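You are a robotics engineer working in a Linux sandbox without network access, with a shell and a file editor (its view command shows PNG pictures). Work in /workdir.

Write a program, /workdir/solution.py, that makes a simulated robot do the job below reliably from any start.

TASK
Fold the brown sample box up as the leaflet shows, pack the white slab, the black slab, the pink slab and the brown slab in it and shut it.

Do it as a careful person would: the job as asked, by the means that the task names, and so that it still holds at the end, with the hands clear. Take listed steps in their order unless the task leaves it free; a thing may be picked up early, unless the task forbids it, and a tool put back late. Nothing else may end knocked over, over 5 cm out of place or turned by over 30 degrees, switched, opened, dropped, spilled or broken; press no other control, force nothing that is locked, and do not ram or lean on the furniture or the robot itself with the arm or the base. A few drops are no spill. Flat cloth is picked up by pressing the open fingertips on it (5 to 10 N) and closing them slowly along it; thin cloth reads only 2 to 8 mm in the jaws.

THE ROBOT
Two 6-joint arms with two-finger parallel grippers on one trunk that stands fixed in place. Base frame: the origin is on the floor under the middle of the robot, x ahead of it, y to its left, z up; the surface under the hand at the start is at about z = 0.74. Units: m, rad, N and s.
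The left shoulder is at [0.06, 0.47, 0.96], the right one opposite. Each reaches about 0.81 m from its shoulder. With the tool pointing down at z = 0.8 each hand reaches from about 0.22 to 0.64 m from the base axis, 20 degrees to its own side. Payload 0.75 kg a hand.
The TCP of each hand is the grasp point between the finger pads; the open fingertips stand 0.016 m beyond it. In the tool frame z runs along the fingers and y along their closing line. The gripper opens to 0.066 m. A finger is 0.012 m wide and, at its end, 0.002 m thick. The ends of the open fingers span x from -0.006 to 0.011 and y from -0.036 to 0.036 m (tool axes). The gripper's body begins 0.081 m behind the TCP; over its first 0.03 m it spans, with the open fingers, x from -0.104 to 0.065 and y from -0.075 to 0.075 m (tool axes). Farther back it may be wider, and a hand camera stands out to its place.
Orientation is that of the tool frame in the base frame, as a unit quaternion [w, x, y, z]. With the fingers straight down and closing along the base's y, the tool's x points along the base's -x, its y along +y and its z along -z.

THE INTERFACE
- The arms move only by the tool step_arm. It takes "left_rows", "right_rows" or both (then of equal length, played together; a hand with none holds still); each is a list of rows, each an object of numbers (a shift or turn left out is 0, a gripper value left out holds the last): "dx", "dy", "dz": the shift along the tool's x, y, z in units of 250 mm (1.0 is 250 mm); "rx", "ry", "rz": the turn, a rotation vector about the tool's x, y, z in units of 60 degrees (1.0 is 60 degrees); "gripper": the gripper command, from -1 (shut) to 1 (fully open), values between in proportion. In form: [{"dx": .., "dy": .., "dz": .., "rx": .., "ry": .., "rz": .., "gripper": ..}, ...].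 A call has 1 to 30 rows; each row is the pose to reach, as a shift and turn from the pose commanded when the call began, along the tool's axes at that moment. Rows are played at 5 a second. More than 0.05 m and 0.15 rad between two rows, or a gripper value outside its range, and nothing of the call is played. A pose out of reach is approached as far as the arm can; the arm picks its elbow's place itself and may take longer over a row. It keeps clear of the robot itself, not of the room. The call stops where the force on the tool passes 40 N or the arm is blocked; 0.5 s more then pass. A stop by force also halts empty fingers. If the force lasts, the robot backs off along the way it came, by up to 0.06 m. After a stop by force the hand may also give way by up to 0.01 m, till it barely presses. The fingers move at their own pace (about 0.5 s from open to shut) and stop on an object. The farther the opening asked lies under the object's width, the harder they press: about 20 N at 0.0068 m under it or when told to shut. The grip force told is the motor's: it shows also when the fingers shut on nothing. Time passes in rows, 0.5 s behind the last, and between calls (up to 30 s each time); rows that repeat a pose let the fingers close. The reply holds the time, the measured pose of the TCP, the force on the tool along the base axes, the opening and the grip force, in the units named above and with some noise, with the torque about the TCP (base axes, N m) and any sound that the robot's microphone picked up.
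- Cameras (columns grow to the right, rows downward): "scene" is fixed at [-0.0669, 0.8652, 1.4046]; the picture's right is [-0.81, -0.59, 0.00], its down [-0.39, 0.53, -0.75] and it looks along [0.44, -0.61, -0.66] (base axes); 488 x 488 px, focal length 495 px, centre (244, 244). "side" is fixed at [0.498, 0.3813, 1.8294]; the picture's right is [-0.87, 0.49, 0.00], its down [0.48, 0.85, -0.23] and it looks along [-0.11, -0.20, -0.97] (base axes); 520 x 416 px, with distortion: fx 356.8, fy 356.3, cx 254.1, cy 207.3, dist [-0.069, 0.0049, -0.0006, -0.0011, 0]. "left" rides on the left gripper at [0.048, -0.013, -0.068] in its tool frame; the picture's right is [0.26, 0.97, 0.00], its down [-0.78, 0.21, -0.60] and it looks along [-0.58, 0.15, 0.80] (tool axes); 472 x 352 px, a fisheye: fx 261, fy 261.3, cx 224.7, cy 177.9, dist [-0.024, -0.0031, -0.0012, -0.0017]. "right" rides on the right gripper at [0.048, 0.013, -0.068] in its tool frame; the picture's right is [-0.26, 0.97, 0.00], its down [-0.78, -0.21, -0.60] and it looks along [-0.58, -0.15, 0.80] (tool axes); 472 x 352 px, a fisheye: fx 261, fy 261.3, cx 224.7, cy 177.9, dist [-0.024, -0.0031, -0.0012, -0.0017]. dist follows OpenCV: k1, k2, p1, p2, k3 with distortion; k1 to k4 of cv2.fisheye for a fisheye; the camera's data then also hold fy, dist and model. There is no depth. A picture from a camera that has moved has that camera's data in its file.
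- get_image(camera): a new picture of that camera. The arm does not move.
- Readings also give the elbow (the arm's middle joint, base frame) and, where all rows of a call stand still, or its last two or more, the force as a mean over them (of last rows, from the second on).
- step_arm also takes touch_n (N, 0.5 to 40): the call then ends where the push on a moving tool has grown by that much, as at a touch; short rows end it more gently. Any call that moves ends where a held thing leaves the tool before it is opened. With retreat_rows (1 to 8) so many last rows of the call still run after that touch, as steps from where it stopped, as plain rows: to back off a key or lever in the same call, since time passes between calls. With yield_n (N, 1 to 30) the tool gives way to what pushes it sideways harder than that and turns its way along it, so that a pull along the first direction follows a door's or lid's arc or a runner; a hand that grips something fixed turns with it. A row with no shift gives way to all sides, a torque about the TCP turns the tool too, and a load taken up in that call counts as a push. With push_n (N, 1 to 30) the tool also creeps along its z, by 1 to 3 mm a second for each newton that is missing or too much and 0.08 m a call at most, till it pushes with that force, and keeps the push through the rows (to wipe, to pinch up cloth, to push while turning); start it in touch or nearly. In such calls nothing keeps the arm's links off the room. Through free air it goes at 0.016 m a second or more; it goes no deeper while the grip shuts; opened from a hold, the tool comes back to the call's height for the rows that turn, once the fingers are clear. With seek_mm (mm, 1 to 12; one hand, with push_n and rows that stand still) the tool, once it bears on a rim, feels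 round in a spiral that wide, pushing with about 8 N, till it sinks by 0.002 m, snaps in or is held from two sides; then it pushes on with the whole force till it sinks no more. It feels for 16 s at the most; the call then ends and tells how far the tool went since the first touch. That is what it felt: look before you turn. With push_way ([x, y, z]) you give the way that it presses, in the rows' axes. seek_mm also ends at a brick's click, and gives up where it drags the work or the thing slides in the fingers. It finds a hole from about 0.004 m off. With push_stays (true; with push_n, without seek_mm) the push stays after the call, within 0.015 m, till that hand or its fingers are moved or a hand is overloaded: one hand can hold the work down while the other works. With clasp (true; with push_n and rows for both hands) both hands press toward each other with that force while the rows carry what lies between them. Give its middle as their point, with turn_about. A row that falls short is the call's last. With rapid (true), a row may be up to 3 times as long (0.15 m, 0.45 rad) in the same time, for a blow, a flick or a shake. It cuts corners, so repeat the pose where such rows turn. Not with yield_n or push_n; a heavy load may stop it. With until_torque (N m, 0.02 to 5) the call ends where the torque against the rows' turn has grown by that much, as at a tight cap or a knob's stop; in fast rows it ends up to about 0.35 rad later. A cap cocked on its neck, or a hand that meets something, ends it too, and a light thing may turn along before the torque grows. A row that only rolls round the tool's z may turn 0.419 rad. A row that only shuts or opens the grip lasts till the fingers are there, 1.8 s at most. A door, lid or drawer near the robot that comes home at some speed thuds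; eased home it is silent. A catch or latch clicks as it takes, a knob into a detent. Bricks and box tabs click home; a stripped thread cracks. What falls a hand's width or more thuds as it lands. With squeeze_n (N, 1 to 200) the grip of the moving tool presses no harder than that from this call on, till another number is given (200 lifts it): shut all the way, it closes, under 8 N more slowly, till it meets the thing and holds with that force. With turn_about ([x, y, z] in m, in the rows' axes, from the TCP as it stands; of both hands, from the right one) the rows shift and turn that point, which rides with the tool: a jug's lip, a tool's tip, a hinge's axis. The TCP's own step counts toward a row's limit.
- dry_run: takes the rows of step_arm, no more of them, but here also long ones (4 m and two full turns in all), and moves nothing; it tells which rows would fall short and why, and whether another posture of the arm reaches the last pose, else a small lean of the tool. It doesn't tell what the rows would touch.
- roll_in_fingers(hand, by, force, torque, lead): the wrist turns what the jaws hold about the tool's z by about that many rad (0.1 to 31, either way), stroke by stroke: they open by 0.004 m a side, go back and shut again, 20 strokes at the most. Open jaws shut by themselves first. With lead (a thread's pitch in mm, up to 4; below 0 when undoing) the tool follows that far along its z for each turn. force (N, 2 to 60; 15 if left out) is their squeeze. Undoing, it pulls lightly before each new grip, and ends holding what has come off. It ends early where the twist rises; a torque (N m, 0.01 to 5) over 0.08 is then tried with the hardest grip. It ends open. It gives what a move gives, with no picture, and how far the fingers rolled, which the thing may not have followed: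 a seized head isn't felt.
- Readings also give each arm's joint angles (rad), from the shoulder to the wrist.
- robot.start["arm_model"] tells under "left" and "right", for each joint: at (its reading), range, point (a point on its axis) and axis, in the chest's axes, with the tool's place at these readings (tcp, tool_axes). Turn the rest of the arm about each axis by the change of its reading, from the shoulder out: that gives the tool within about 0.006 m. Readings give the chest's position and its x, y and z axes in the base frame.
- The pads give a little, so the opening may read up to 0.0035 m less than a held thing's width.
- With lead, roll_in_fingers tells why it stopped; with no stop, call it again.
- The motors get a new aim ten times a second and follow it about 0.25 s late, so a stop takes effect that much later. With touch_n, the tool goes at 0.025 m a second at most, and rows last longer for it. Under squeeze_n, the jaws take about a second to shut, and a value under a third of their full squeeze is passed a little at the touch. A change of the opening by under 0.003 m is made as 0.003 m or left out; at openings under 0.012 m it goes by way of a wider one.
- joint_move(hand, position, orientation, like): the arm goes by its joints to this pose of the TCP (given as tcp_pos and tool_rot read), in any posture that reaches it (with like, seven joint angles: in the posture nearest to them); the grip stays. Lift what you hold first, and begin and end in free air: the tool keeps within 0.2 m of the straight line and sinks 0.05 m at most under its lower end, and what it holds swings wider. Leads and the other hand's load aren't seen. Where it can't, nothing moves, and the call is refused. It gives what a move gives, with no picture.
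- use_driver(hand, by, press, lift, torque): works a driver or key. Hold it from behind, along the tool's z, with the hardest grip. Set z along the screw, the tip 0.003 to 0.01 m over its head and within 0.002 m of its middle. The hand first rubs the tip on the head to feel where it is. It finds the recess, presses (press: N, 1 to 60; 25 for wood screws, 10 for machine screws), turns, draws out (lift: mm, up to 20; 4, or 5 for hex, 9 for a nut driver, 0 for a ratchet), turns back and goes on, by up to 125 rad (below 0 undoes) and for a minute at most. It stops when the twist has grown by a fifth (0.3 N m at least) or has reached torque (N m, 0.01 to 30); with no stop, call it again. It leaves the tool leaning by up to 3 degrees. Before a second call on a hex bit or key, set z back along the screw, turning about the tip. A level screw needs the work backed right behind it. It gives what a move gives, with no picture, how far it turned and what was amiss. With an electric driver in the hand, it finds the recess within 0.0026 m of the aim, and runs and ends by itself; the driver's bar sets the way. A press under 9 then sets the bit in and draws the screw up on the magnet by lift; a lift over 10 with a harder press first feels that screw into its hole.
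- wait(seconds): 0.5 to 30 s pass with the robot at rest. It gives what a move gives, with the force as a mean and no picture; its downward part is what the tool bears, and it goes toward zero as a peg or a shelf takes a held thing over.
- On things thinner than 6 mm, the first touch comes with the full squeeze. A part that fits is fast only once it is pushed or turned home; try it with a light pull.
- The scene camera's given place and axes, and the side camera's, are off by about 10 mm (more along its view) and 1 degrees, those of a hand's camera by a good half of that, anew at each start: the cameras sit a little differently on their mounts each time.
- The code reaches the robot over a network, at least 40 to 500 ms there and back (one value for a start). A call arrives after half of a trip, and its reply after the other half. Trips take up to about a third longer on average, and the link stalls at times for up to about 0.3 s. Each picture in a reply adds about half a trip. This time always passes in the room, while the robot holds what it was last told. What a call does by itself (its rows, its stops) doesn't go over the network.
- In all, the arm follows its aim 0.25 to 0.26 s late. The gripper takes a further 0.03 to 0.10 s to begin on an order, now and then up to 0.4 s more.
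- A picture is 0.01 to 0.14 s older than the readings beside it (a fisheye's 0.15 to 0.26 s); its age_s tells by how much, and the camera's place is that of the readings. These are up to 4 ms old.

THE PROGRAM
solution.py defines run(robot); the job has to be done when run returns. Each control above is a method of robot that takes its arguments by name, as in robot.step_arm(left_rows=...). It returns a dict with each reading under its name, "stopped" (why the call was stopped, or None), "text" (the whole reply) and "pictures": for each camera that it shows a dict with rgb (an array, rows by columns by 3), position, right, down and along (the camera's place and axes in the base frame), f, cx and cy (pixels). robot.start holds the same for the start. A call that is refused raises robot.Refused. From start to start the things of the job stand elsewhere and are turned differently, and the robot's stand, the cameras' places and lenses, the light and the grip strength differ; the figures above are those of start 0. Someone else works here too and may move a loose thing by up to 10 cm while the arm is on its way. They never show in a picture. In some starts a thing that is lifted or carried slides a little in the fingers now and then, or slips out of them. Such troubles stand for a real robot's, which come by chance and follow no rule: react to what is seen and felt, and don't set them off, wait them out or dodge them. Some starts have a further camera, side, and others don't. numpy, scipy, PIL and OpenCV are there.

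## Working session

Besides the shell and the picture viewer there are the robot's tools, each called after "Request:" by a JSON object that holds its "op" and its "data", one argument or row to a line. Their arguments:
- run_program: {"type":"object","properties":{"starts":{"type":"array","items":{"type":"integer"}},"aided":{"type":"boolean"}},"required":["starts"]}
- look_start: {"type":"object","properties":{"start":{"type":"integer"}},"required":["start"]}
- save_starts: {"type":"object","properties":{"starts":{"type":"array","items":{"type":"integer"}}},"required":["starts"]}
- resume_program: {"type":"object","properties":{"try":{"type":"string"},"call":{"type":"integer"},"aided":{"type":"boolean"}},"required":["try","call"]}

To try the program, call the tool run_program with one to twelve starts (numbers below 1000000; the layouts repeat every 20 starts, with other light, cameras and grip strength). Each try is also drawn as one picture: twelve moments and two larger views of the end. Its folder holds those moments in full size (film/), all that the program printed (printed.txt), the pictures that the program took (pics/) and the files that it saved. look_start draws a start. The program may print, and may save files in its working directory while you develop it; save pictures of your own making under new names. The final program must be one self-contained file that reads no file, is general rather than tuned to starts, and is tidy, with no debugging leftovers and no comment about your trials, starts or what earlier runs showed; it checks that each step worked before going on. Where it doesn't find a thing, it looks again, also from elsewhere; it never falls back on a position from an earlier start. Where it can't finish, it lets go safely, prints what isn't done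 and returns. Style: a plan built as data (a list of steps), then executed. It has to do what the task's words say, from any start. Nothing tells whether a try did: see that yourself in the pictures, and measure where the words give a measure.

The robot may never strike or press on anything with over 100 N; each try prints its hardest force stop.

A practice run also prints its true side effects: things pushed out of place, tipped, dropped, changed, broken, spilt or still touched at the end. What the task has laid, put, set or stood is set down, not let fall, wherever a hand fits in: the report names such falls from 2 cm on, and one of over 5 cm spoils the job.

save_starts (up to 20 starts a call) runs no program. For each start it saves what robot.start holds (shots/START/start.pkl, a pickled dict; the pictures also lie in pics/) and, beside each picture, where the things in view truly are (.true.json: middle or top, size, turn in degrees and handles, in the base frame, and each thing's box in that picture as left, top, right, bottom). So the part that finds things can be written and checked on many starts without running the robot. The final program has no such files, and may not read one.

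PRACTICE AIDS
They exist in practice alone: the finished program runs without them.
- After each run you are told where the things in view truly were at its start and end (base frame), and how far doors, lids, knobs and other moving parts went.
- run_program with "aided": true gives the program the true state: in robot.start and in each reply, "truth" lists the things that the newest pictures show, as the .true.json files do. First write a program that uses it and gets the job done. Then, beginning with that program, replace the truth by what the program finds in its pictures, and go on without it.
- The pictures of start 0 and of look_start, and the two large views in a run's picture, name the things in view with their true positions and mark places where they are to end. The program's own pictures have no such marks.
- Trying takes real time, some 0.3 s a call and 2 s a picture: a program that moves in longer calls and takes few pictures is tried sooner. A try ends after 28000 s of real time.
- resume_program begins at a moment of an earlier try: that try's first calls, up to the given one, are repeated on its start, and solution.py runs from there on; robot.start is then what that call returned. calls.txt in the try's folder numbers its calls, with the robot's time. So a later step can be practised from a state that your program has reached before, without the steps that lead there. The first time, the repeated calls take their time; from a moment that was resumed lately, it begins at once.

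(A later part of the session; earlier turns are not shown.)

```bash
cd /workdir/src; cat d_vision.py f_scripts.py
```

```text
# ---------------------------------------------------------------- pictures

def sample(image, uv):
    flat_uv = uv.reshape(len(uv), -1, 2).astype(np.float32)
    return cv2.remap(image, flat_uv[..., 0], flat_uv[..., 1], cv2.INTER_LINEAR).reshape(uv.shape[:-1])


def normals(along, outward):
    n = np.stack([along[:, 1], -along[:, 0]], 1) / (np.linalg.norm(along, axis=1)[:, None] + 1e-9)
    return n * np.where(np.sum(n * outward, 1) < 0, -1, 1)[:, None]


class View:
    """A picture with its lens, the joint readings of its arm, and the features that tell card from wood."""

    def __init__(self, name, picture, joints=None):
        self.name, self.lens, self.joints = name, picture, joints
        u, _, vt = np.linalg.svd(np.array([picture["right"], picture["down"], picture["along"]], float).T)
        self.told = (np.array(picture["position"], float), u @ vt)
        self.wobble = np.zeros(6)
        self.rgb = cv2.GaussianBlur(picture["rgb"].astype(np.float32), (0, 0), 0.7)
        self.log = np.log(self.rgb + 4)
        self.red = self.log @ np.float32([1, -1.3, 0.3])
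        self.light = self.log.mean(2)
        warmth = cv2.GaussianBlur(self.log[..., 0] - self.log[..., 2], (0, 0), 1)
        self.warm = (warmth > 0.45 * np.percentile(warmth, 75)).astype(np.float32)

    def pixels(self, q):
        """Where points given in the camera's own axes show."""
        lens, (x, y, z) = self.lens, np.moveaxis(q, -1, 0)
        if lens.get("model") == "fisheye":
            r = np.hypot(x, y) + 1e-12
            angle = np.arctan2(r, z)
            gain = angle * np.polyval(np.r_[1, lens["dist"][:4]][::-1], np.minimum(angle, 1.3) ** 2) / r
            u, v = x * gain, y * gain
        else:
            u, v = x / np.maximum(z, 0.01), y / np.maximum(z, 0.01)
            if lens.get("dist") is not None:
                k1, k2, p1, p2, k3 = lens["dist"]
                r2 = np.minimum(u * u + v * v, 2)
                gain = 1 + r2 * (k1 + r2 * (k2 + r2 * k3))
                u, v = (u * gain + 2 * p1 * u * v + p2 * (r2 + 2 * u * u),
                        v * gain + p1 * (r2 + 2 * v * v) + 2 * p2 * u * v)
        return np.stack([lens["f"] * u + lens["cx"], lens.get("fy", lens["f"]) * v + lens["cy"]], -1)

    def project(self, camera, points):
        return self.pixels((points - camera[0]) @ camera[1])


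def finger_outline():
    """Points, directions and outward ways of the open fingers' outline, in the tool's axes."""
    rows = []
    for s in (-1, 1):
        rows += [([x, s * .033, TIP], [1, 0, 0], [0, -s, 0]) for x in (.0003, .0027, .0052)]
        for d in np.arange(.003, .036, .003):
            rows.append(([-.0021 - .31 * d, s * (.033 + .07 * d), TIP - d], [-.31, s * .07, -1], [-1, -s, 0]))
            rows.append(([.0076 + .235 * d, s * (.0356 + .325 * d), TIP - d], [.235, s * .325, -1], [1, 0, 0]))
    return [np.array(column, float) for column in zip(*rows)]


def find_mount(view, told):
    """The hand camera's place in the tool's axes, from the open fingers in its picture, and how well it fits."""
    points, along, outward = finger_outline()
    image, (place, axes) = view.rgb[..., 0].copy(), told
    uv = view.project(told, points)
    n = normals(view.project(told, points + along * .001) - uv, view.project(told, points + outward * .001) - uv)
    steps = np.arange(-.0165, .0166, .0015)
    shifts = np.array(np.meshgrid(steps, steps, steps * 1.3)).reshape(3, -1).T
    uv = view.project(told, points[None] - shifts[:, None])
    place = place + shifts[np.clip(sample(image, uv + 3 * n) - sample(image, uv - 3 * n), -20, 40).sum(1).argmax()]
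    for reach in (5, 3, 2):
        uv, d = view.project((place, axes), points), np.arange(-reach - 4, reach + 4.1, .25)
        rise = gaussian_filter1d(sample(image, uv[:, None] + d[:, None] * n[:, None]), 3, axis=1, order=1)[:, 16:-16]
        found, weight = uv + d[16:-16][rise.argmax(1)][:, None] * n, np.clip(rise.max(1) / 2 - .3, 0, 1)
        fit = least_squares(lambda t: np.sum((view.project((t, axes), points) - found) * n, 1) * weight, place,
                            loss="soft_l1", f_scale=0.5, x_scale=0.01)
        place = fit.x
    return place, float(np.mean(weight * (np.abs(fit.fun) < 1)))


ARM_SPREAD = np.array([.035, .015, .015, .045, .035, .04, .008, .008, .005])
LENS_SPREAD = np.array([.015] * 3 + [.015] * 3)
WOBBLE = {True: np.array([.0012] * 3 + [.006] * 3), False: np.array([.0005] * 3 + [.0005] * 3)}


class World:
    """What is known: the errors of arms and fixed cameras, the box's place, and the angle of each crease."""

    def __init__(self):
        self.x = {"box": np.zeros(3), "left": np.zeros(9), "right": np.zeros(9), "scene": np.zeros(6),
                  "side": np.zeros(6), **{name: np.zeros(1) for name in CREASES}}
        self.mount = {}

    @property
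    def box(self):
        return Shape(self.x["box"], {name: math.degrees(self.x[name][0]) for name in CREASES})

    @box.setter
    def box(self, shape):
        self.x.update({name: np.radians([angle]) for name, angle in shape.angles.items()}, box=shape.place.copy())

    def frames(self, x=None):
        x = x or self.x
        return fold(x["box"], {name: float(x[name][0]) for name in CREASES})

    def camera(self, view, x=None, wobble=None):
        error = (x or self.x)[view.name]
        if view.name in HANDS:
            p, R = fk(view.name, view.joints + error[:6])
            t, R = p + error[6:] + R @ self.mount[view.name][0], R @ self.mount[view.name][1]
        else:
            t, R = view.told[0] + error[:3], rot(error[3:]) @ view.told[1]
        wobble = view.wobble if wobble is None else wobble
        return t + wobble[:3], rot(wobble[3:]) @ R

    def edges(self, view, x=None):
        """The model's edges as the view should show them: points in the blank, pixels, and their kind."""
        frames, camera = self.frames(x), self.camera(view, x)
        middle, along = carry(frames, MARK), carry(frames, MARK_ALONG, True)
        face = carry(frames, np.tile(EZ, (len(MARK), 1)), True)
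        out, sight = np.cross(along, face), middle - camera[0]
        far = np.linalg.norm(sight, axis=1)
        across = np.cross(along, sight)
        across *= (np.sign(np.sum(across * out, 1)) / np.linalg.norm(across, axis=1))[:, None]
        lift = np.where(MARK_CREASE, -np.sign(np.sum(face * sight, 1)), np.sign(np.sum(face * across, 1)))
        points = middle + face * (lift * CARD / 2)[:, None]
        seen = first_hit(frames, camera[0], middle) * far > far - 0.005
        beyond, before = (first_hit(frames, camera[0], points + s * across * 0.005) for s in (1, -1))
        free = np.isinf(beyond) != np.isinf(before)
        across = np.where((free & np.isinf(before))[:, None], -across, across)
        bent = np.array([0] + [abs((x or self.x)[name][0]) for name in CREASES])[MARK_PANEL] > 0.35
        kind = np.where(free, OUTLINE, np.where(MARK_CREASE & ~bent, CREASE, STEP))
        slit = ~free & ~MARK_CREASE & (np.abs(np.minimum(beyond, 9) - np.minimum(before, 8)) * far < 0.012)
        uv = view.project(camera, points)
        run = view.project(camera, points + along * .003) - view.project(camera, points - along * .003)
        n = normals(run, view.project(camera, points + across * .002) - uv)
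        inside = np.all((uv > 3) & (uv < np.array(view.red.shape[::-1]) - 4), axis=1)
        return SimpleNamespace(use=seen & ~slit & inside, local=MARK + EZ * (lift * CARD / 2)[:, None], points=points,
                               across=across, uv=uv, run=run, n=n, kind=kind)

    @staticmethod
    def responses(view, edges, reach):
        """How much each place across each edge looks like that edge."""
        d = np.arange(-reach - 4, reach + 4.1, 0.5)
        line = edges.uv[:, None] + d[:, None] * edges.n[:, None]
        run = edges.run * np.maximum(1, 4 / (np.linalg.norm(edges.run, axis=1) + 1e-6))[:, None]

        def profile(image):
            return sum(sample(image, line + a * run[:, None]) for a in (-.6, -.3, 0, .3, .6)) / 5

        light, kind = profile(view.light), edges.kind[:, None]
        outline = -gaussian_filter1d(profile(view.red), 3, axis=1, order=1) / 0.0035
        crease = gaussian_filter1d(light, 3, axis=1, order=2) / 0.003
        step = np.abs(gaussian_filter1d(light, 2.5, axis=1, order=1)) / 0.015
        answer = np.where(kind == OUTLINE, outline, np.where(kind == CREASE, crease, step))
        clear = minimum_filter1d(profile(view.warm), 15, axis=1) > 0.95
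        return d[8:-8], (answer * clear * edges.use[:, None])[:, 8:-8], clear[:, 8:-8]

    def match(self, view, reach):
        edges = self.edges(view)
        d, answer, clear = self.responses(view, edges, reach)
        best = np.argmax(np.minimum(answer, 1.5 + 0.1 * answer) * np.exp(-0.5 * (d / reach) ** 2), 1)
        edges.weight = np.clip(answer[np.arange(len(best)), best] - 0.3, 0, 1) * (
            (edges.kind == OUTLINE) | (reach <= 6))
        edges.found, edges.clear = edges.uv + d[best][:, None] * edges.n, clear[:, len(d) // 2] & edges.use
        return edges

    def misses(self, view, edges, x=None, wobble=None):
        uv = view.project(self.camera(view, x, wobble), carry(self.frames(x), edges.local))
        return np.sum((uv - edges.found) * edges.n, 1)

    def fit(self, views, priors, reaches=(12, 8, 5, 3, 2)):
        """Fits the named unknowns (name: (mean, spread)) to the edges; returns the share of edges that agree."""
        slots = [(name, i) for name in priors for i in range(len(self.x[name]))]
        mean = np.concatenate([np.broadcast_to(m, len(self.x[name])) for name, (m, _) in priors.items()])
        firm = np.concatenate([np.broadcast_to(s, len(self.x[name])) for name, (_, s) in priors.items()]) ** -2.0
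        for reach in reaches:
            matches = [self.match(view, reach) for view in views]
            for _ in range(2):
                size = len(slots) + 6 * len(views)
                H, g = np.zeros((size, size)), np.zeros(size)
                for k, (view, edges) in enumerate(zip(views, matches)):
                    miss = self.misses(view, edges)
                    J = np.zeros((len(miss), size))
                    for j, (name, i) in enumerate(slots):
                        if name == view.name or name == "box" or name in CREASES:
                            x = dict(self.x, **{name: self.x[name] + 1e-5 * np.eye(len(self.x[name]))[i]})
                            J[:, j] = (self.misses(view, edges, x) - miss) / 1e-5
                    for i in range(6):
                        J[:, len(slots) + 6 * k + i] = (self.misses(
                            view, edges, wobble=view.wobble + 1e-5 * np.eye(6)[i]) - miss) / 1e-5
                    weight = edges.weight / (1 + (miss / max(1, reach / 3)) ** 2) / max(1, reach / 4)
                    H += J.T @ (J * weight[:, None])
                    g += J.T @ (weight * miss)
                hold = np.concatenate([firm] + [WOBBLE[view.name in HANDS] ** -2.0 for view in views])
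                off = np.concatenate([np.concatenate([self.x[name] for name in priors]) - mean]
                                     + [view.wobble for view in views])
                move = -np.linalg.solve(H + np.diag(hold), g + hold * off)
                for j, (name, i) in enumerate(slots):
                    self.x[name] = self.x[name] + move[j] * np.eye(len(self.x[name]))[i]
                for k, view in enumerate(views):
                    view.wobble = view.wobble + move[len(slots) + 6 * k:][:6]
        good = sum(np.sum((e.weight > 0.2) & (np.abs(self.misses(v, e)) < 1.5)) for v, e in zip(views, matches))
        return good / max(30, sum(np.sum(e.clear) for e in matches))

    def sweep(self, views, places, width=0.008):
        """How well the box's outline, as it is folded now, fits each of the places (x, y, turn)."""
        total, here = np.zeros(len(places)), self.x["box"]
        for view in views:
            edges, camera = self.edges(view), self.camera(view)
            pick = np.flatnonzero((edges.kind == OUTLINE) & (edges.use | (view.name not in HANDS)))[::2]
            if not len(pick):
                continue
            blur = width * view.lens["f"] / np.linalg.norm(camera[0] - [here[0], here[1], TABLE]) / 2
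            warm = cv2.GaussianBlur(view.warm, (0, 0), blur)
            red = cv2.GaussianBlur(view.red * view.warm, (0, 0), blur) / (warm + 1e-3)
            pairs = np.concatenate([edges.points[pick] + s * width * edges.across[pick] for s in (-1, 1)])
            pairs = pairs - flat(here)
            for turn in np.unique(places[:, 2]):
                rows = np.flatnonzero(places[:, 2] == turn)
                uv = view.project(camera, (pairs @ Rz(turn - here[2]).T)[None] + (places[rows] * [1, 1, 0])[:, None])
                (a, b), (wa, wb) = np.split(sample(red, uv), 2, 1), np.split(sample(warm, uv) > 0.7, 2, 1)
                total[rows] += np.sum(np.clip((a - b) / 0.03, -1, 1) * wa * wb - 0.1 * ~wa, 1)
        return total

    def search(self, views, middle, span, turn_span, step=0.008, turn_step=0.05):
        shifts = np.arange(-span, span + 1e-6, step)
        places = middle + np.array(np.meshgrid(shifts, shifts, np.arange(-turn_span, turn_span + 1e-6, turn_step))
                                   ).reshape(3, -1).T
        self.x["box"] = np.array(middle, float)
        scores = self.sweep(views, places, step)
        self.x["box"] = places[scores.argmax()]
        return scores.max()


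OUTLINE, CREASE, STEP = range(3)


# ---------------------------------------------------------------- scripts: the moves of each step
# A script takes the box as it stands, s (1 or -1: which way round the tool is), and the place to leave the box at.
# It returns its moves and the box as it should be afterwards.

CARD_HELD, EAR_HELD, WALL_HELD = (0.0008, 0.006), (0.035, 0.05), (0.005, 0.016)
SIDE_PLACE = {-1: (0.412, 0.33, 0.0), 1: (0.37, 0.33, 0.0)}
EAR_PLACE = {-1: (0.43, 0.34, 0.0), 1: (0.37, 0.33, 0.0)}
FRONT_PLACE = (0.36, 0.35, -0.05)
LID_PLACE = {-1: (0.425, 0.23, 0.0), 1: (0.385, 0.23, 0.0)}


def named(panel, sx):
    return panel + ("+" if sx > 0 else "-")


def sprung(angle):
    """What is left of a fold when the card has sprung back."""
    return 0.55 * (angle - 11)


def tool(z, y):
    return np.array([np.cross(y, z), y, z]).T


def at(tip, R, gap, finger=0, press=0.0):
    """The pose that puts the tip of a finger (1 or -1), or the middle between the tips (0), at a point."""
    return Pose(tip - R @ np.array([TIP_X, finger * gap / 2, TIP]), R, gap, press)


def before(pose, distance):
    return pose._replace(p=pose.p - pose.R[:, 2] * distance, press=0.0)


def raised(pose, height):
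    return pose._replace(p=pose.p + EZ * height)


def arc(pose, crease, start, end, press=0.0):
    point, axis = crease
    turns = [turn(axis, a) for a in np.linspace(start, end, math.ceil(abs(end - start) / 5 + 1e-6) + 1)[1:]]
    return [Pose(point + M @ (pose.p - point), M @ pose.R, pose.gap, press) for M in turns]


def on_panel(box, s, name, spot, way):
    """The shut jaws on a panel's faces; the tips' spot and the fingers' way are given in the flat blank."""
    R = box.frames[name][0]
    return at(box.on(name, spot), tool(R @ unit(flat(way)), s * R[:, 2]), 0.0)


def pinch(pose, gap, distance, holds=CARD_HELD):
    opened = pose._replace(gap=gap)
    return [Move([before(opened, distance), opened], step=0.01), Move([pose] * 3, holds=holds)]


def held(path, holds=CARD_HELD):
    return Move(path, holds=holds)


def carried(pose, box, place):
    M = Rz(place[2] - box.place[2])
    return pose._replace(p=flat(place) + M @ (pose.p - flat(box.place)), R=M @ pose.R, press=0.0)


def release(pose, gap, distance):
    opened = pose._replace(gap=gap, press=0.0)
    return Move([opened, opened, before(opened, distance)])


def leave_at(place, box, moves, gap, distance=0.04):
    """The moves, then the box slid to its place and let go."""
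    there = carried(moves[-1].path[-1], box, place)
    return moves + [Move([there], step=0.012, turn=0.05, holds=moves[-1].holds), release(there, gap, distance)]


def lift_side(box, s, place, sx):
    """Takes a back ear between the slit and its outer edge, and rolls the side up off the table."""
    side, gap = named("side", sx), 0.054
    seat = at(box.point(sx * (0.0932 + gap / 2), 0.122), tool(-EZ, s * box.way(sx, 0)), gap)
    roll = arc(seat._replace(gap=0.0), box.crease(side), 0, 50)
    roll = [raised(pose, 0.006 * (i + 1) / len(roll)) for i, pose in enumerate(roll)]
    loose = roll[-1]._replace(p=roll[-1].p + roll[-1].R[:, 1] * s * 0.003)
    return [Move([seat, seat._replace(press=6)], step=0.004),
            Move([seat._replace(gap=0.0, press=6)] * 2, squeeze=15, holds=EAR_HELD),
            Move(roll, squeeze=15, holds=EAR_HELD),
            release(loose, 0.05, 0.04)], box.changed({side: sprung(52)})


def fold_side(box, s, place, sx, lean):
    """Closes the jaws on the lifted side so that it stands up, brings the box to its place and overfolds the side."""
    side, width, depth, upright, top = named("side", sx), 0.0503, 0.022, 85, 143
    hinge, axis = box.crease(side)
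    up = turn(axis, upright) @ box.way(sx, 0)
    outward = np.cross(up, axis)
    R = turn(outward, lean) @ tool(-up, s * outward)

    def closing(angle, slack=0.0):
        slant = math.radians(upright - angle)
        tip = hinge + turn(axis, angle) @ box.way(sx, 0) * width - up * depth
        gap = min(OPEN, depth * math.tan(slant) + CARD / math.cos(slant) + 2 * slack)
        return at(tip + outward * (slack + CARD / 2 * math.cos(slant)), R, gap, s)

    start = closing(box.angles[side], 0.006)
    path = [closing(angle) for angle in np.linspace(box.angles[side], upright, 6)]
    grip = path[-1]._replace(gap=0.0)
    moved = box.changed(place=SIDE_PLACE[sx])
    there, crease = carried(grip, box, moved.place), moved.crease(side)
    moves = [Move([before(start, 0.03), start], step=0.01),
             Move(path + [grip, grip], step=0.01, holds=CARD_HELD),
             Move([there], step=0.012, turn=0.05, holds=CARD_HELD),
             held(arc(there, crease, 0, top - upright, 3)), held(arc(there, crease, top - upright, 73 - upright))]
    return leave_at(place, moved, moves, 0.03), box.changed({side: sprung(140)}, place)


def fold_ear(box, s, place, sx, sy):
    ear = named("back ear" if sy > 0 else "front ear", sx)
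    grip, crease, now = on_panel(box, s, ear, (sx * 0.124, sy * 0.133), (-sx, 0)), box.crease(ear), box.angles[ear]
    moves = pinch(grip, 0.025, 0.03) + [held(arc(grip, crease, 0, 158 - now)),
                                        held(arc(grip, crease, 158 - now, 82 - now))]
    return leave_at(place, box, moves, 0.02), box.changed({ear: sprung(158)}, place)


def raise_front(box, s, place, lean):
    """Tips the box forward over the front crease by a back ear, so that the table folds the front wall."""
    way = box.frames["back ear+"][0].T @ turn(box.way(0, -1), lean) @ -EZ
    grip = on_panel(box, s, "back ear+", (0.112, 0.120), way)
    crease = box.crease("front")
    moves = pinch(grip, 0.025, 0.04) + [held(arc(grip, crease, 0, -92, 2)), held(arc(grip, crease, -92, 0))]
    return leave_at(place, box, moves, 0.02), box.changed({"front": sprung(90)}, place)


def on_inner_wall(box, s, angles, along, lean, gap, finger=0, press=0.0):
    """The tips, or one tip, `along` the inner wall with front wall, wall top and inner wall at these angles."""
    shape = box.changed(zip(("front", "rim", "inner"), angles))
    R = shape.frames["inner"][0]
    tip = shape.on("inner", (0, PANELS["inner"][1][1] - along)) - R[:, 2] * abs(finger) * CARD / 2
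    return at(tip, turn(box.way(-1, 0), lean) @ tool(-EZ, s * box.way(0, -1)), gap, s * finger, press)


def curled(box, s, start, end, along, press=0.0):
    return [on_inner_wall(box, s, angles, along, sum(angles) - 90, 0.0, 0, press)
            for angles in np.linspace(start, end, 9)[1:]]


def front_angles(box):
    return [box.angles[name] for name in ("front", "rim", "inner")]


def fold_rim(box, s, place):
    """Grips across the inner wall's crease, so that only the wall top's crease can bend, and curls it over."""
    along, now = -0.0045, front_angles(box)
    grip = on_inner_wall(box, s, now, along, sum(now) - 90, 0.0)
    keys = [now, (65, 30, 0), (70, 92, 0), (48, 46, 2)]
    moves = pinch(grip, 0.02, 0.065) + [held(curled(box, s, a, b, along, press))
                                        for a, b, press in zip(keys, keys[1:], (6, 6, 0))]
    return moves + [release(moves[-1].path[-1], 0.02, 0.065)], box.changed({"front": 46, "rim": 37, "inner": 0})


def fold_inner_wall(box, s, place):
    """Curls the wall over the ears, changes from the outer finger to the inner one while holding it down,
    and squeezes the inner wall against the front wall, lifting its tabs over the floor."""
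    now, near, far = front_angles(box), 0.020, 0.033
    on_wall = partial(on_inner_wall, box, s)

    def astride(height, lean, gap, press=0.0):
        R = turn(box.way(-1, 0), lean) @ tool(-EZ, s * box.way(0, -1))
        return at(box.point(0, -0.098, height), R, gap, s, press)

    def squeezing(*poses):
        return Move([pose._replace(gap=0.0) for pose in poses], step=0.003, turn=0.04)

    grip = on_wall(now, near, sum(now) - 90, 0.0)
    return pinch(grip, 0.024, 0.045) + [
        held(curled(box, s, now, (85, 68, 10), near)),
        Move([on_wall((85, 72, 9), near, 70, 0.014, 1, 4)] * 2),
        Move([on_wall((88, 79, 10), near, 35, 0.030, 1, 6), on_wall((90, 86, 11), near, -15, 0.036, 1, 8)],
             in_step=True),
        Move([on_wall((90, 86, 11), near, -15, 0.013, 1, 8)], step=0.0018, in_step=True),
        Move([on_wall((90, 86, 11), near, 7, 0.013, 1, 8), on_wall((90, 87, 13), far, 20, 0.013, -1, 7)]),
        Move([on_wall((90, 87, 13), far, 20, 0.058, -1, 7)], step=0.0018, in_step=True),
        Move([on_wall((90, 88, 28), far, 3, 0.050, -1, 8), on_wall((90, 88, 36), far, 0, 0.042, -1, 8),
              on_wall((90, 88, 52), far, 0, 0.032, -1, 8)], step=0.003, in_step=True),
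        Move([astride(0.028, 0, 0.028), astride(0.016, 0, 0.026)], step=0.003, turn=0.04),
        squeezing(astride(0.016, 0, 0.022), astride(0.017, -6, 0.02), astride(0.017, -9, 0.014)),
        squeezing(astride(0.016, 0, 0.010, 5), astride(0.016, 8, 0.010, 8)),
        squeezing(astride(0.018, 0, 0.010))._replace(holds=WALL_HELD),
        release(astride(0.018, 0, 0.010), 0.04, 0.05),
    ], box.changed({"front": 90, "rim": 76, "inner": 103, "side+": 89, "side-": 89, "front ear+": 90, "front ear-": 90})


def press_rim(box, s, place):
    """Presses the wall top with both fingertips till the tabs click into their slots."""
    pose = at(box.point(0, -0.0925, 0.055), tool(-EZ, s * box.way(1, 0)), OPEN)
    return [Move([before(pose, 0.02), pose], step=0.01),
            Move([pose._replace(press=10)] * 2), Move([pose._replace(press=18)] * 2),
            Move([pose, before(pose, 0.03)])], box.changed({"rim": 90, "inner": 90})


def raise_back(box, s, place):
    """Tips the box backward over the back crease by its front wall."""
    grip, crease = at(box.point(0, -0.093, 0.02), tool(-EZ, s * box.way(0, -1)), 0.0), box.crease("back")
    moves = pinch(grip, 0.035, 0.05, WALL_HELD) + [held(arc(grip, crease, 0, -95), WALL_HELD),
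                                                   held(arc(grip, crease, -95, 0), WALL_HELD)]
    return leave_at(place, box, moves, 0.04, 0.05), box.changed({"back": 25}, place)


def raise_wing(box, s, place, sx):
    wing = named("wing", sx)
    grip = on_panel(box, s, wing, (sx * 0.110, 0.290), (-sx * 0.05, -1))
    crease, now = box.crease(wing), box.angles[wing]
    moves = pinch(grip, 0.035, 0.04) + [held(arc(grip, crease, 0, 95 - now)),
                                        held(arc(grip, crease, 95 - now, 46 - now))]
    return leave_at(place, box, moves, 0.025), box.changed({wing: 44}, place)


def overfold(box, s, place, name, spot, slope):
    """Takes a panel of the lid, lays the lid on the table, and presses the panel flat on it with one fingertip."""
    def pose(lift, angle, hand, gap, finger=1, press=0.0):
        shape = box.changed({"back": box.angles["back"] * lift, "lid": box.angles["lid"] * lift})
        out, axis = shape.frames["lid"][0] @ flat(PANELS[name][2]), shape.crease(name)[1]
        way, z = turn(axis, angle) @ out, -turn(axis, hand) @ out
        tip = shape.on("lid", spot) + way * 0.026 + np.cross(way, axis) * finger * CARD / 2
        return at(tip, tool(z, s * np.cross(axis, z)), gap, s * finger, press)

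    start, top = pose(1, (slope + box.angles[name]) / 2, slope, 0.036, 0), 148
    moves = [Move([before(start, 0.03), start], step=0.01),
             held([pose(1, slope, slope, 0.0, 0)] * 3),
             held([pose(1 - k, a, a, 0.0, 0) for k, a in np.linspace((0, slope), (1, 90), 7)[1:]]),
             held([pose(0, a, a, 0.0, 0, 3) for a in np.linspace(90, top, 12)[1:]]),
             Move([pose(0, top + 2, top - 22, 0.013, 1, 5)], step=0.004, in_step=True),
             Move([pose(0, top + 4, top - 45, 0.026, 1, 6), pose(0, 160, 92, 0.028, 1, 7)], step=0.004, in_step=True),
             Move([pose(0, 180, 92, 0.028, 1, 12)] * 2, step=0.004),
             Move([pose(0, a, 92, 0.028, 1, f) for a, f in ((165, 6), (145, 4), (125, 2), (105, 1))], step=0.006),
             held([pose(0, 92, 92, 0.0, 0)] * 3),
             held([pose(k, 92, 92, 0.0, 0) for k in np.linspace(0, 1, 6)[1:]])]
    return leave_at(place, box, moves, 0.03), box.changed({name: 89}, place)
```

```bash
cd /workdir/src; cat g_work.py dev.py x_seq.py x_run.py mk.sh b.py lib.py t_all.py t_dry.py
```

```text
# ---------------------------------------------------------------- carrying scripts out

DOWN = np.diag([-1.0, 1.0, -1.0])
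LOW_THINGS = 0.775


class Worker:
    """Takes the hands to where scripts begin, and plays the scripts."""

    def __init__(self, robot):
        self.world = World()
        self.body = Body(robot, self.world)
        self.arms = self.body.arms

    def picture(self, camera):
        picture = self.body.robot.get_image(camera=camera)["pictures"][camera]
        return View(camera, picture, self.arms[camera].q.copy() if camera in HANDS else None)

    def clearance(self, pose, box_points):
        """How far the gripper is above everything that stands on the table."""
        points = hull(pose)
        near = np.linalg.norm(points[:, None, :2] - box_points[:, :2], axis=2) < 0.07
        return min(np.min(points[:, 2] - np.where(near, box_points[:, 2], LOW_THINGS).max(1).clip(LOW_THINGS)),
                   0.1 - 50 * max(cramped(pose), on_platform(pose)))

    def route(self, hand, q):
        """The lowest poses over the hand and over the posture q that a straight way in the joints joins freely."""
        arm, box_points = self.arms[hand], carry(self.world.frames(), MARK)[::2]
        ends = []
        for start in (arm.last.q, q):
            poses, qs = [arm.pose_at(start, arm.last.gap)], [start]
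            for _ in range(14):
                pose = raised(poses[-1], 0.02)
                while not arm.postures(pose):
                    pose = pose._replace(p=pose.p + 0.005 * unit(SHOULDER[hand] - pose.p + HAND * pose.R[:, 2]))
                poses.append(pose)
            lowest = next((i for i, pose in enumerate(poses) if self.clearance(pose, box_points) > 0.02), 14)
            ends.append([(pose, arm.follow(poses[:i + 1], start)[-1]) for i, pose in enumerate(poses) if i >= lowest])
        ways = []
        for (i, (up, qa)), (j, (over, qb)) in product(*(list(enumerate(end))[::2] for end in ends)):
            if leeway(np.array([qa, qb])) > 0.02:
                free = min(self.clearance(arm.pose_at(between_q, OPEN), box_points)
                           for between_q in np.linspace(qa, qb, 13))
                ways.append((max(0, 0.02 - free) * 1000 + i + j, up, qb))
                if ways[-1][0] == 0:
                    break
        if not ways:
            raise Failed("the %s hand has no way there" % hand)
        return min(ways, key=lambda way: way[0])[1:]

    def reach(self, hand, pose, q):
        """Up, across and down to the pose, in the posture q."""
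        arm = self.arms[hand]
        up, across = self.route(hand, q)
        if np.linalg.norm(up.p - arm.aim.p) > 0.005:
            self.body.play(hand, Move([up]))
        arm.fix = (np.eye(3), NONE)
        self.body.travel(hand, across)
        self.body.play(hand, Move([arm.aim._replace(gap=pose.gap), pose, pose]))
        arm.trim()

    def choose(self, hand, scripts):
        """Of several ways to do a thing (each a list of moves), the one that suits the arm, and its first posture."""
        cost, index, q = self.arms[hand].easiest(scripts)
        if cost > 8:
            raise Failed("the %s hand has no room to work there" % hand)
        return index, q

    def go(self, hand, poses):
        """Goes to the first of the poses that suits the arm."""
        for pose in poses:
            cost, _, q = self.arms[hand].easiest([[Move([pose])]])
            if cost < 2:
                return self.reach(hand, pose, q)
        raise Failed("the %s hand has no room to look from there" % hand)

    def let_go(self, hand):
        arm = self.arms[hand]
        self.body.play(hand, release(arm.aim, min(OPEN, max(arm.gap + 0.01, 0.02)), 0.04))

    def play(self, hand, moves):
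        try:
            for move in moves:
                self.body.play(hand, move)
        except Failed:
            self.let_go(hand)
            raise

    def creep_to(self, pose, q):
        """Comes to just above the pose so that no joint turns back, and none slips, on the rest of the way."""
        arm = self.arms["left"]
        self.reach("left", raised(pose, 0.04), arm.follow([raised(pose, h) for h in (0.02, 0.04)], q)[-1])
        way = arm.solve(raised(pose, 0.009), q) - q
        way = np.where(way < 0, -1, 1) * np.maximum(np.abs(way), [0.006, 0.006, 0.006, 0.004, 0.006, 0.004])
        for multiples, gain in (((3, 2), 0.8), ((1, 1), 1.0)):
            self.body.play("left", Move([arm.pose_at(q + way * k, pose.gap) for k in multiples]))
            arm.trim(gain)
        arm.last = arm.last._replace(q=arm.q.copy())

    def view_of(self, target, heading, height=0.15):
        """A picture of a point, with the fingers straight down and the camera looking along the heading."""
        box_points = carry(self.world.frames(), MARK)[::2]

        def pose_for(heading):
            for rise in np.arange(0, 0.2, 0.02):
                p = target + Rz(heading) @ np.array([-0.68, 0, 1]) * (height + rise)
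                pose = Pose(np.r_[np.clip(p[0], 0.27, 0.52), p[1:]], Rz(heading) @ DOWN, OPEN)
                if self.clearance(pose, box_points) > 0.025:
                    break
            return pose

        self.go("left", [pose_for(heading + change) for change in (0, 0.3, -0.3, 0.6, -0.6)])
        return self.picture("left")

    def calibrate(self):
        """Finds the flat blank, and on it the errors of the left arm and its camera."""
        world, scene = self.world, View("scene", self.body.robot.start["pictures"]["scene"])
        world.search([scene], np.array([0.39, 0.24, 0.1]), 0.2, 0.8, 0.01, 0.06)
        world.fit([scene], {"box": (world.x["box"], [0.05, 0.05, 0.1]), "scene": (0, LENS_SPREAD)}, (6, 4, 3, 2))
        views, mounts = [], []
        for X, Y, Z, heading, lean in ((0, 0, .16, 0, (0, 0)), (0, -.08, .10, -1.2, (.35, 0)),
                                       (-.04, .08, .10, -1.9, (-.3, .2)), (0, .2, .10, -.6, (-.3, -.3)),
                                       (.02, 0, .09, .6, (0, -.4)), (-.06, -.03, .09, -.3, (.2, .3))):
            p = world.box.point(X, Y, Z)
            self.go("left", [Pose(np.r_[np.clip(p[0], 0.29, 0.46), p[1:]], rot(flat(lean)) @ Rz(heading) @ DOWN, OPEN)])
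            views.append(self.picture("left"))
            p, R = pose_of(self.body.reply, "left")
            told = (R.T @ (views[-1].told[0] - p), R.T @ views[-1].told[1])
            mounts.append(find_mount(views[-1], told)[0])
        world.mount["left"] = (np.median(mounts, 0), told[1])
        world.search(views[:3], world.x["box"], 0.05, 0.15, 0.005, 0.03)
        return world.fit(views, {"box": (world.x["box"].copy(), [0.05, 0.05, 0.1]), "left": (0, ARM_SPREAD)},
                         (24, 16, 12, 8, 5, 3, 2))

    def look_closely(self):
        """Fits the box once more from where the hand is, and takes what is left over as the hand's own error."""
        world, view = self.world, self.picture("left")
        agreement = world.fit([view], {"box": (world.x["box"].copy(), (0.003, 0.003, 0.02))}, (8, 5, 3, 2))
        eye, M = world.camera(view, wobble=np.zeros(6))[0], rot(view.wobble[3:])
        self.arms["left"].fix = (M, eye + view.wobble[:3] - M @ eye)
        return agreement

    def fold(self, scripts, place, creep=False):
        """Carries out, with the left hand, the one of the scripts that suits it."""
        scripts = [partial(script, s=s, place=place) for script in scripts for s in (1, -1)]
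        index, q = self.choose("left", [script(self.world.box)[0] for script in scripts])
        first = scripts[index](self.world.box)[0][0].path[0]
        if creep:
            self.creep_to(first, q)
        else:
            self.reach("left", first, q)
        self.at_start(creep)
        moves, after = scripts[index](self.world.box)
        self.play("left", moves)
        self.world.box = after

    def easier_side(self):
        def effort(sx):
            lifted = self.world.box.changed({named("side", sx): 22})
            lifts = [lift_side(lifted, s, None, sx)[0] for s in (1, -1)]
            folds = [fold_side(lifted, s, SIDE_PLACE[sx], sx, lean)[0] for s in (1, -1) for lean in (0, 15, -15)]
            return self.arms["left"].easiest(lifts)[0] + self.arms["left"].easiest(folds)[0]
        return min((1, -1), key=effort)

    def at_start(self, creep):
        if creep:
            self.look_closely()


# ================= development harness (not part of the final program)
import pickle, base64, time, traceback
np.set_printoptions(linewidth=200, suppress=True, precision=1)
TRUE = {'left side': 'side-', 'right side': 'side+', 'left front ear': 'front ear-', 'right front ear': 'front ear+', 'left back ear': 'back ear-', 'right back ear': 'back ear+',
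        'front wall': 'front', 'wall top': 'rim', 'inner wall': 'inner', 'back wall': 'back', 'lid': 'lid', 'lid flap': 'flap', 'left lid wing': 'wing-', 'right lid wing': 'wing+'}
ABBR = {'side-': 'S-', 'side+': 'S+', 'front ear-': 'FE-', 'front ear+': 'FE+', 'back ear-': 'BE-', 'back ear+': 'BE+', 'front': 'F', 'rim': 'R', 'inner': 'I', 'back': 'B', 'lid': 'L', 'flap': 'FL', 'wing-': 'W-', 'wing+': 'W+'}
class Spy:
    def __init__(self, robot):
        self.r, self.n, self.start, self.Refused, self.truth, self.heard = robot, 0, robot.start, robot.Refused, {}, ''
        self.note(robot.start)
    def note(self, r):
        self.truth.update({t['name']: t for t in r.get('truth', [])})
        self.heard += ' '.join(re.findall(r'heard: .*', r.get('text', '')))
    def __getattr__(self, k):
        f = getattr(self.r, k)
        def call(*a, **kw):
            r = f(*a, **kw); self.n += 1; self.note(r); return r
        return call
class Dev(globals().get('Job', Worker)):
    verbose = False
    def __init__(self, robot):
        super().__init__(Spy(robot)); self.spy = self.body.robot; self.saved = []; self.shown = {}; self.gauge = None
        play = self.body.play
        def logged(hand, move):
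            try: play(hand, move)
            finally:
                if self.verbose and self.inside: self.say('  .', hand)
        self.body.play = logged; self.inside = False
        if STATE:
            d = pickle.loads(base64.b64decode(STATE))
            self.spy.n, self.gauge = d['n'], d['gauge']; self.spy.truth = {**d['truth'], **self.spy.truth}
            self.world.x.update(d['x']); self.world.mount = d['mount']
            for k, v in d.get('more', {}).items(): setattr(self, k, v)
            for h, a in self.arms.items(): a.bias, a.fix, a.last = d['arms'][h][0], d['arms'][h][1], Row(*d['arms'][h][2])
    def mark(self, name):
        pickle.dump(dict(n=self.spy.n, gauge=self.gauge, truth=self.spy.truth, x=self.world.x, mount=self.world.mount, more={k: getattr(self, k) for k in getattr(self, 'KEEP', ())},
                         arms={h: (a.bias, a.fix, tuple(a.last)) for h, a in self.arms.items()}), open('mark_%s.pkl' % name, 'wb'))
    def play(self, hand, moves):
        self.inside = True
        try: super().play(hand, moves)
        finally: self.inside = False
    def tplace(self):
        b = self.spy.truth['brown sample box']; return np.array([b['centre'][0], b['centre'][1], math.radians(b['yaw'])])
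    def tangles(self):
        return {n: self.spy.truth['brown sample box ' + k]['now'] for k, n in TRUE.items() if 'brown sample box ' + k in self.spy.truth}
    def tbox(self):
        if 'brown sample box' not in self.spy.truth: return None
        if self.gauge is None: self.gauge = self.tplace(), self.world.x['box'].copy()
        t0, b0 = self.gauge; dq = self.world.x['left'][0]
        return self.world.box.changed(self.tangles(), b0 + (self.tplace() - t0))
    def say(self, tag, hand='left'):
        a = self.arms[hand]; s = ''
        if 'brown sample box' in self.spy.truth:
            b = self.spy.truth['brown sample box']; A = self.tangles()
            s = 'box %d,%d y%d' % (*(np.array(b['centre'][:2]) * 1000).round(), b['yaw']) + (' t%d' % b['tilt'] if b['tilt'] else '')
            s += ''.join(' %s=%.0f' % (ABBR[k], v) for k, v in A.items() if abs(v - self.shown.get(k, 0)) > 2.5)
            self.shown.update({k: v for k, v in A.items() if abs(v - self.shown.get(k, 0)) > 2.5})
        if tag == '  .': tag += ' e%s F%s g%.1f' % (((a.pose_at(a.q, 0).p - a.aim.p) * 1000).round().astype(int), np.round(self.body.reply[hand + '_wrist_force']).astype(int), a.gap * 1000)
        print(tag, '|', s, self.spy.heard); self.spy.heard = ''
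    def keep(self, tag, views):
        t = self.tbox()
        self.saved.append(dict(tag=tag, views=[(v.name, v.lens, v.joints) for v in views], x={k: x.copy() for k, x in self.world.x.items()}, mount=dict(self.world.mount),
                               true=t and (t.place, t.angles), truth=dict(self.spy.truth)))
        pickle.dump(self.saved[-1], open('views_%03d.pkl' % len(self.saved), 'wb'))
P=partial
def over(k,v): return lambda A: A[k]>v
def sequence(first):
  SEQ=[]
  for sx in (first,-first):
    SEQ+=[('lift%+d'%sx,SIDE_PLACE[-1],[P(lift_side,sx=sx)],over(named('side',sx),15)),('side%+d'%sx,SIDE_PLACE[sx],[P(fold_side,sx=sx,lean=y) for y in (0,15,-15)],over(named('side',sx),60))]
  SEQ+=[('ear%+d%+d'%(sx,sy),EAR_PLACE[sx],[P(fold_ear,sx=sx,sy=sy)],over(named('back ear' if sy>0 else 'front ear',sx),70)) for sx,sy in ((-first,-1),(-first,1),(first,-1),(first,1))]
  SEQ+=[('front',FRONT_PLACE,[P(raise_front,lean=l) for l in (30,40,50)],over('front',33)),('rim',FRONT_PLACE,[fold_rim],over('rim',25)),('inner',FRONT_PLACE,[fold_inner_wall],over('inner',80)),
      ('press',FRONT_PLACE,[press_rim],over('rim',86)),('back',FRONT_PLACE,[raise_back],over('back',15))]
  SEQ+=[('lw%+d'%sx,LID_PLACE[sx],[P(raise_wing,sx=sx)],over(named('wing',sx),33)) for sx in (1,-1)]
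  SEQ+=[('flap',LID_PLACE[1],[P(overfold,name='flap',spot=(0,.3295),slope=30)],over('flap',80))]+[('wing%+d'%sx,LID_PLACE[sx],[P(overfold,name=named('wing',sx),spot=(sx*.0868,.25),slope=78)],over(named('wing',sx),84)) for sx in (-1,1)]
  return SEQ
exec(SEQ_SRC)
def survey(W, name):
    box = W.world.box
    Y = .2 if name.startswith(('lw', 'flap', 'wing')) else .1 if name == 'back' else -.04 if name in ('front', 'rim', 'inner', 'press') else 0
    views = []
    for h in HEADINGS:
        try: views.append(W.view_of(box.point(0, Y, .02 + (.05 if Y > .15 else 0)), math.radians(h)))
        except Failed as e: print('view', h, e)
    W.keep(name, views)
    t = W.tbox(); W.world.box = t
    q = W.world.fit(views, {'box': (t.place, (.002, .002, .015)), **{k: (W.world.x[k].copy(), .03) for k in CREASES}}, (5, 3, 2))
    W.say('%s q%.2f d%s' % (name, q, (W.world.x['box'] - t.place) * [1000, 1000, 57]))
    W.world.box = t.changed(place=W.world.x['box'])
def standoff(W, creep):
    if creep: W.look_closely()
    else: W.keep('standoff', [W.picture('left')])
def folding(W, begin=None, end=None):
    W.at_start = partial(standoff, W)
    if not STATE:
        W.go('right', [Pose(np.array([.33, -.33, 1.02]), DOWN, OPEN)])
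        print('calib %.2f' % W.calibrate(), W.world.x['left'] * 1000); W.tbox(); W.first = W.easier_side()
    W.KEEP = ('first',); SEQ = sequence(W.first); names = [s[0] for s in SEQ]
    for k in range(names.index(begin) if begin else 0, names.index(end) + 1 if end else len(SEQ)):
        name, place, scripts, done = SEQ[k]
        place = SEQ[min(k + 1, len(SEQ) - 1)][1] or place
        for attempt in range(3):
            if done(W.world.box.angles): break
            W.verbose = name in VERBOSE
            try: W.fold(scripts, place, name.startswith('lift'))
            except Failed as e: print('  FAILED', name, str(e)[-150:])
            survey(W, name)
        else:
            if not done(W.world.box.angles): return False
        W.mark(name)
    return True
#!/bin/bash
# mk.sh 'python body' [run mark]
cd /workdir/src
{ cat x_seq.py; tail -n +2 x_run.py; echo "$1"; } > x_exp.py
python3 b.py x_exp.py $2 $3
import sys,glob,base64,pickle,py_compile,os
# usage: b.py exp.py [run mark]   |   b.py final
os.chdir('/workdir/src')
src=''.join(open(f).read() for f in sorted(glob.glob('[a-z]_*.py')) if not f.startswith(('t_','x_')))
if sys.argv[1]!='final':
    state=None
    if len(sys.argv)>2:
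        f=sorted(glob.glob('../runs/*%s*/mark_%s.pkl'%(sys.argv[2],sys.argv[3])))[-1]
        raw=open(f,'rb').read(); state=base64.b64encode(raw); print(f.split('/')[2],'call',pickle.loads(raw)['n'])
    src+='\nSTATE = %r\n'%state+open('dev.py').read()+open(sys.argv[1]).read()
open('../solution.py','w').write(src)
py_compile.compile('../solution.py',doraise=True)
import glob as _g, pickle, sys
STATE=None
exec(compile(''.join(open(f).read() for f in sorted(_g.glob('/workdir/src/[a-z]_*.py')) if not f.split('/')[-1].startswith(('t_','x_')))+open('/workdir/src/dev.py').read(),'lib','exec'))
class Fake:
    """kinematic stand-in for the robot"""
    class Refused(Exception): pass
    def __init__(s,n=11): s.start=pickle.load(open(f'/workdir/shots/{n}/start.pkl','rb'))
def fake(n=11):
    W=Worker(Fake(n)); W.rows=0
    def play(hand,move):
        a=W.arms[hand]; r=a.rows(move); W.rows+=len(r); a.last=r[-1]; a.q=a.last.q; W.track+=[x.q for x in r]
    def travel(hand,q):
        a=W.arms[hand]; a.last=a.row(a.last,q,a.last.gap,0.); a.q=q
    W.track=[]; W.body.play,W.body.travel=play,travel; W.at_start=lambda c:None
    return W
# kinematic check of the whole sequence on all layouts with random arm errors and box misplacement
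from lib import *
from t_dry import why
import json,glob
from multiprocessing import Pool
exec(open('x_seq.py').read())
def one(n):
    rng=np.random.default_rng(n); out=[]
    b=[t for f in glob.glob(f'../shots/{n%20}/pics/*.true.json') for t in json.load(open(f))['things'] if t['name']=='brown sample box'][0]
    W=fake(n%20); a=W.arms['left']; W.world.x['left']=rng.normal(size=9)*ARM_SPREAD*[.1,.7,.7,1,1,1,.1,.1,.5]
    W.world.box=W.world.box.changed(place=np.array((*b['centre'][:2],np.radians(b['yaw'])))+rng.normal(size=3)*[.008,.008,.02]); SEQ=sequence(W.easier_side())
    for k,(name,_,scripts,_) in enumerate(SEQ):
        place=SEQ[min(k+1,len(SEQ)-1)][1]
        ms=[partial(sc,s=s,place=place)(W.world.box)[0] for sc in scripts for s in (1,-1)]
        c,i,q=a.easiest(ms); out.append((name,k,c,n,why(a,ms[i],q) if i is not None else 'far'))
        try:
            W.fold(scripts,place,name.startswith('lift'))
            for h in (-135,-45,45,135): W.picture=lambda c:None; W.view_of(W.world.box.point(0,.2 if k>12 else 0,.07 if k>12 else .02),np.radians(h))
        except Failed as e: out.append(('FAIL '+name,k,99,n,str(e))); W.world.box=scripts[0](W.world.box,1,place)[1]
        if k: W.world.box=W.world.box.changed(place=W.world.box.place+rng.normal(size=3)*[.004,.004,.03])
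    return out
if __name__=='__main__':
    R=sum(Pool(8).map(one,range(int(sys.argv[1]))),[]); D={}
    for r in R: D.setdefault(r[0]+('*' if r[1]<2 else ''),[]).append(r[2:])
    for k,v in D.items(): v.sort(); print(k,len(v),'med %.1f'%v[len(v)//2][0],'n>4:',sum(x[0]>4 for x in v),v[-1][1:])
from lib import *
exec(open('x_seq.py').read())
def why(a,moves,start):
    poses,qs=[moves[0].path[0]],[start]; idx=[0]
    try:
        for k,move in enumerate(moves):
            new,nq=a.track(move,poses[-1],qs[-1]); poses,qs=poses+new,qs+nq; idx+=[k]*len(new)
    except Failed: return 'far'
    qs=np.array(qs); ast=[np.degrees(np.linalg.norm(rotvec(a.pose_at(q,0).R@p.R.T))) for q,p in zip(qs,poses)]; cr=[cramped(p) for p in poses]
    return 'c%.1f cr%d@%d as%d@%d lee%d q4 %d q3 %d..%d'%(a.awkwardness(moves,start),max(cr)*1000,idx[np.argmax(cr)],max(ast),idx[np.argmax(ast)],np.degrees(leeway(qs)),np.degrees(np.abs(qs[:,4]).min()),np.degrees(qs[:,3].min()),np.degrees(qs[:,3].max()))
if __name__=='__main__':
  SEQ=sequence(1); W=fake(); W.world.x['box']=np.array([.375,.269,.02])
  for k,(name,_,scripts,_) in enumerate(SEQ):
    place=SEQ[min(k+1,len(SEQ)-1)][1] or SEQ[k][1]
    a=W.arms['left']
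    ms=[partial(sc,s=s,place=place)(W.world.box)[0] for sc in scripts for s in (1,-1)]
    cs=sorted([(a.awkwardness(m,q),i,why(a,m,q)) for i,m in enumerate(ms) for q in a.postures(m[0].path[0])])
    print(name,[c[1:] for c in cs[:2]])
    try: W.fold(scripts,place,name.startswith('lift'))
    except Failed as e: print('   ',e); W.world.box=scripts[0](W.world.box,1,place)[1]; continue
```

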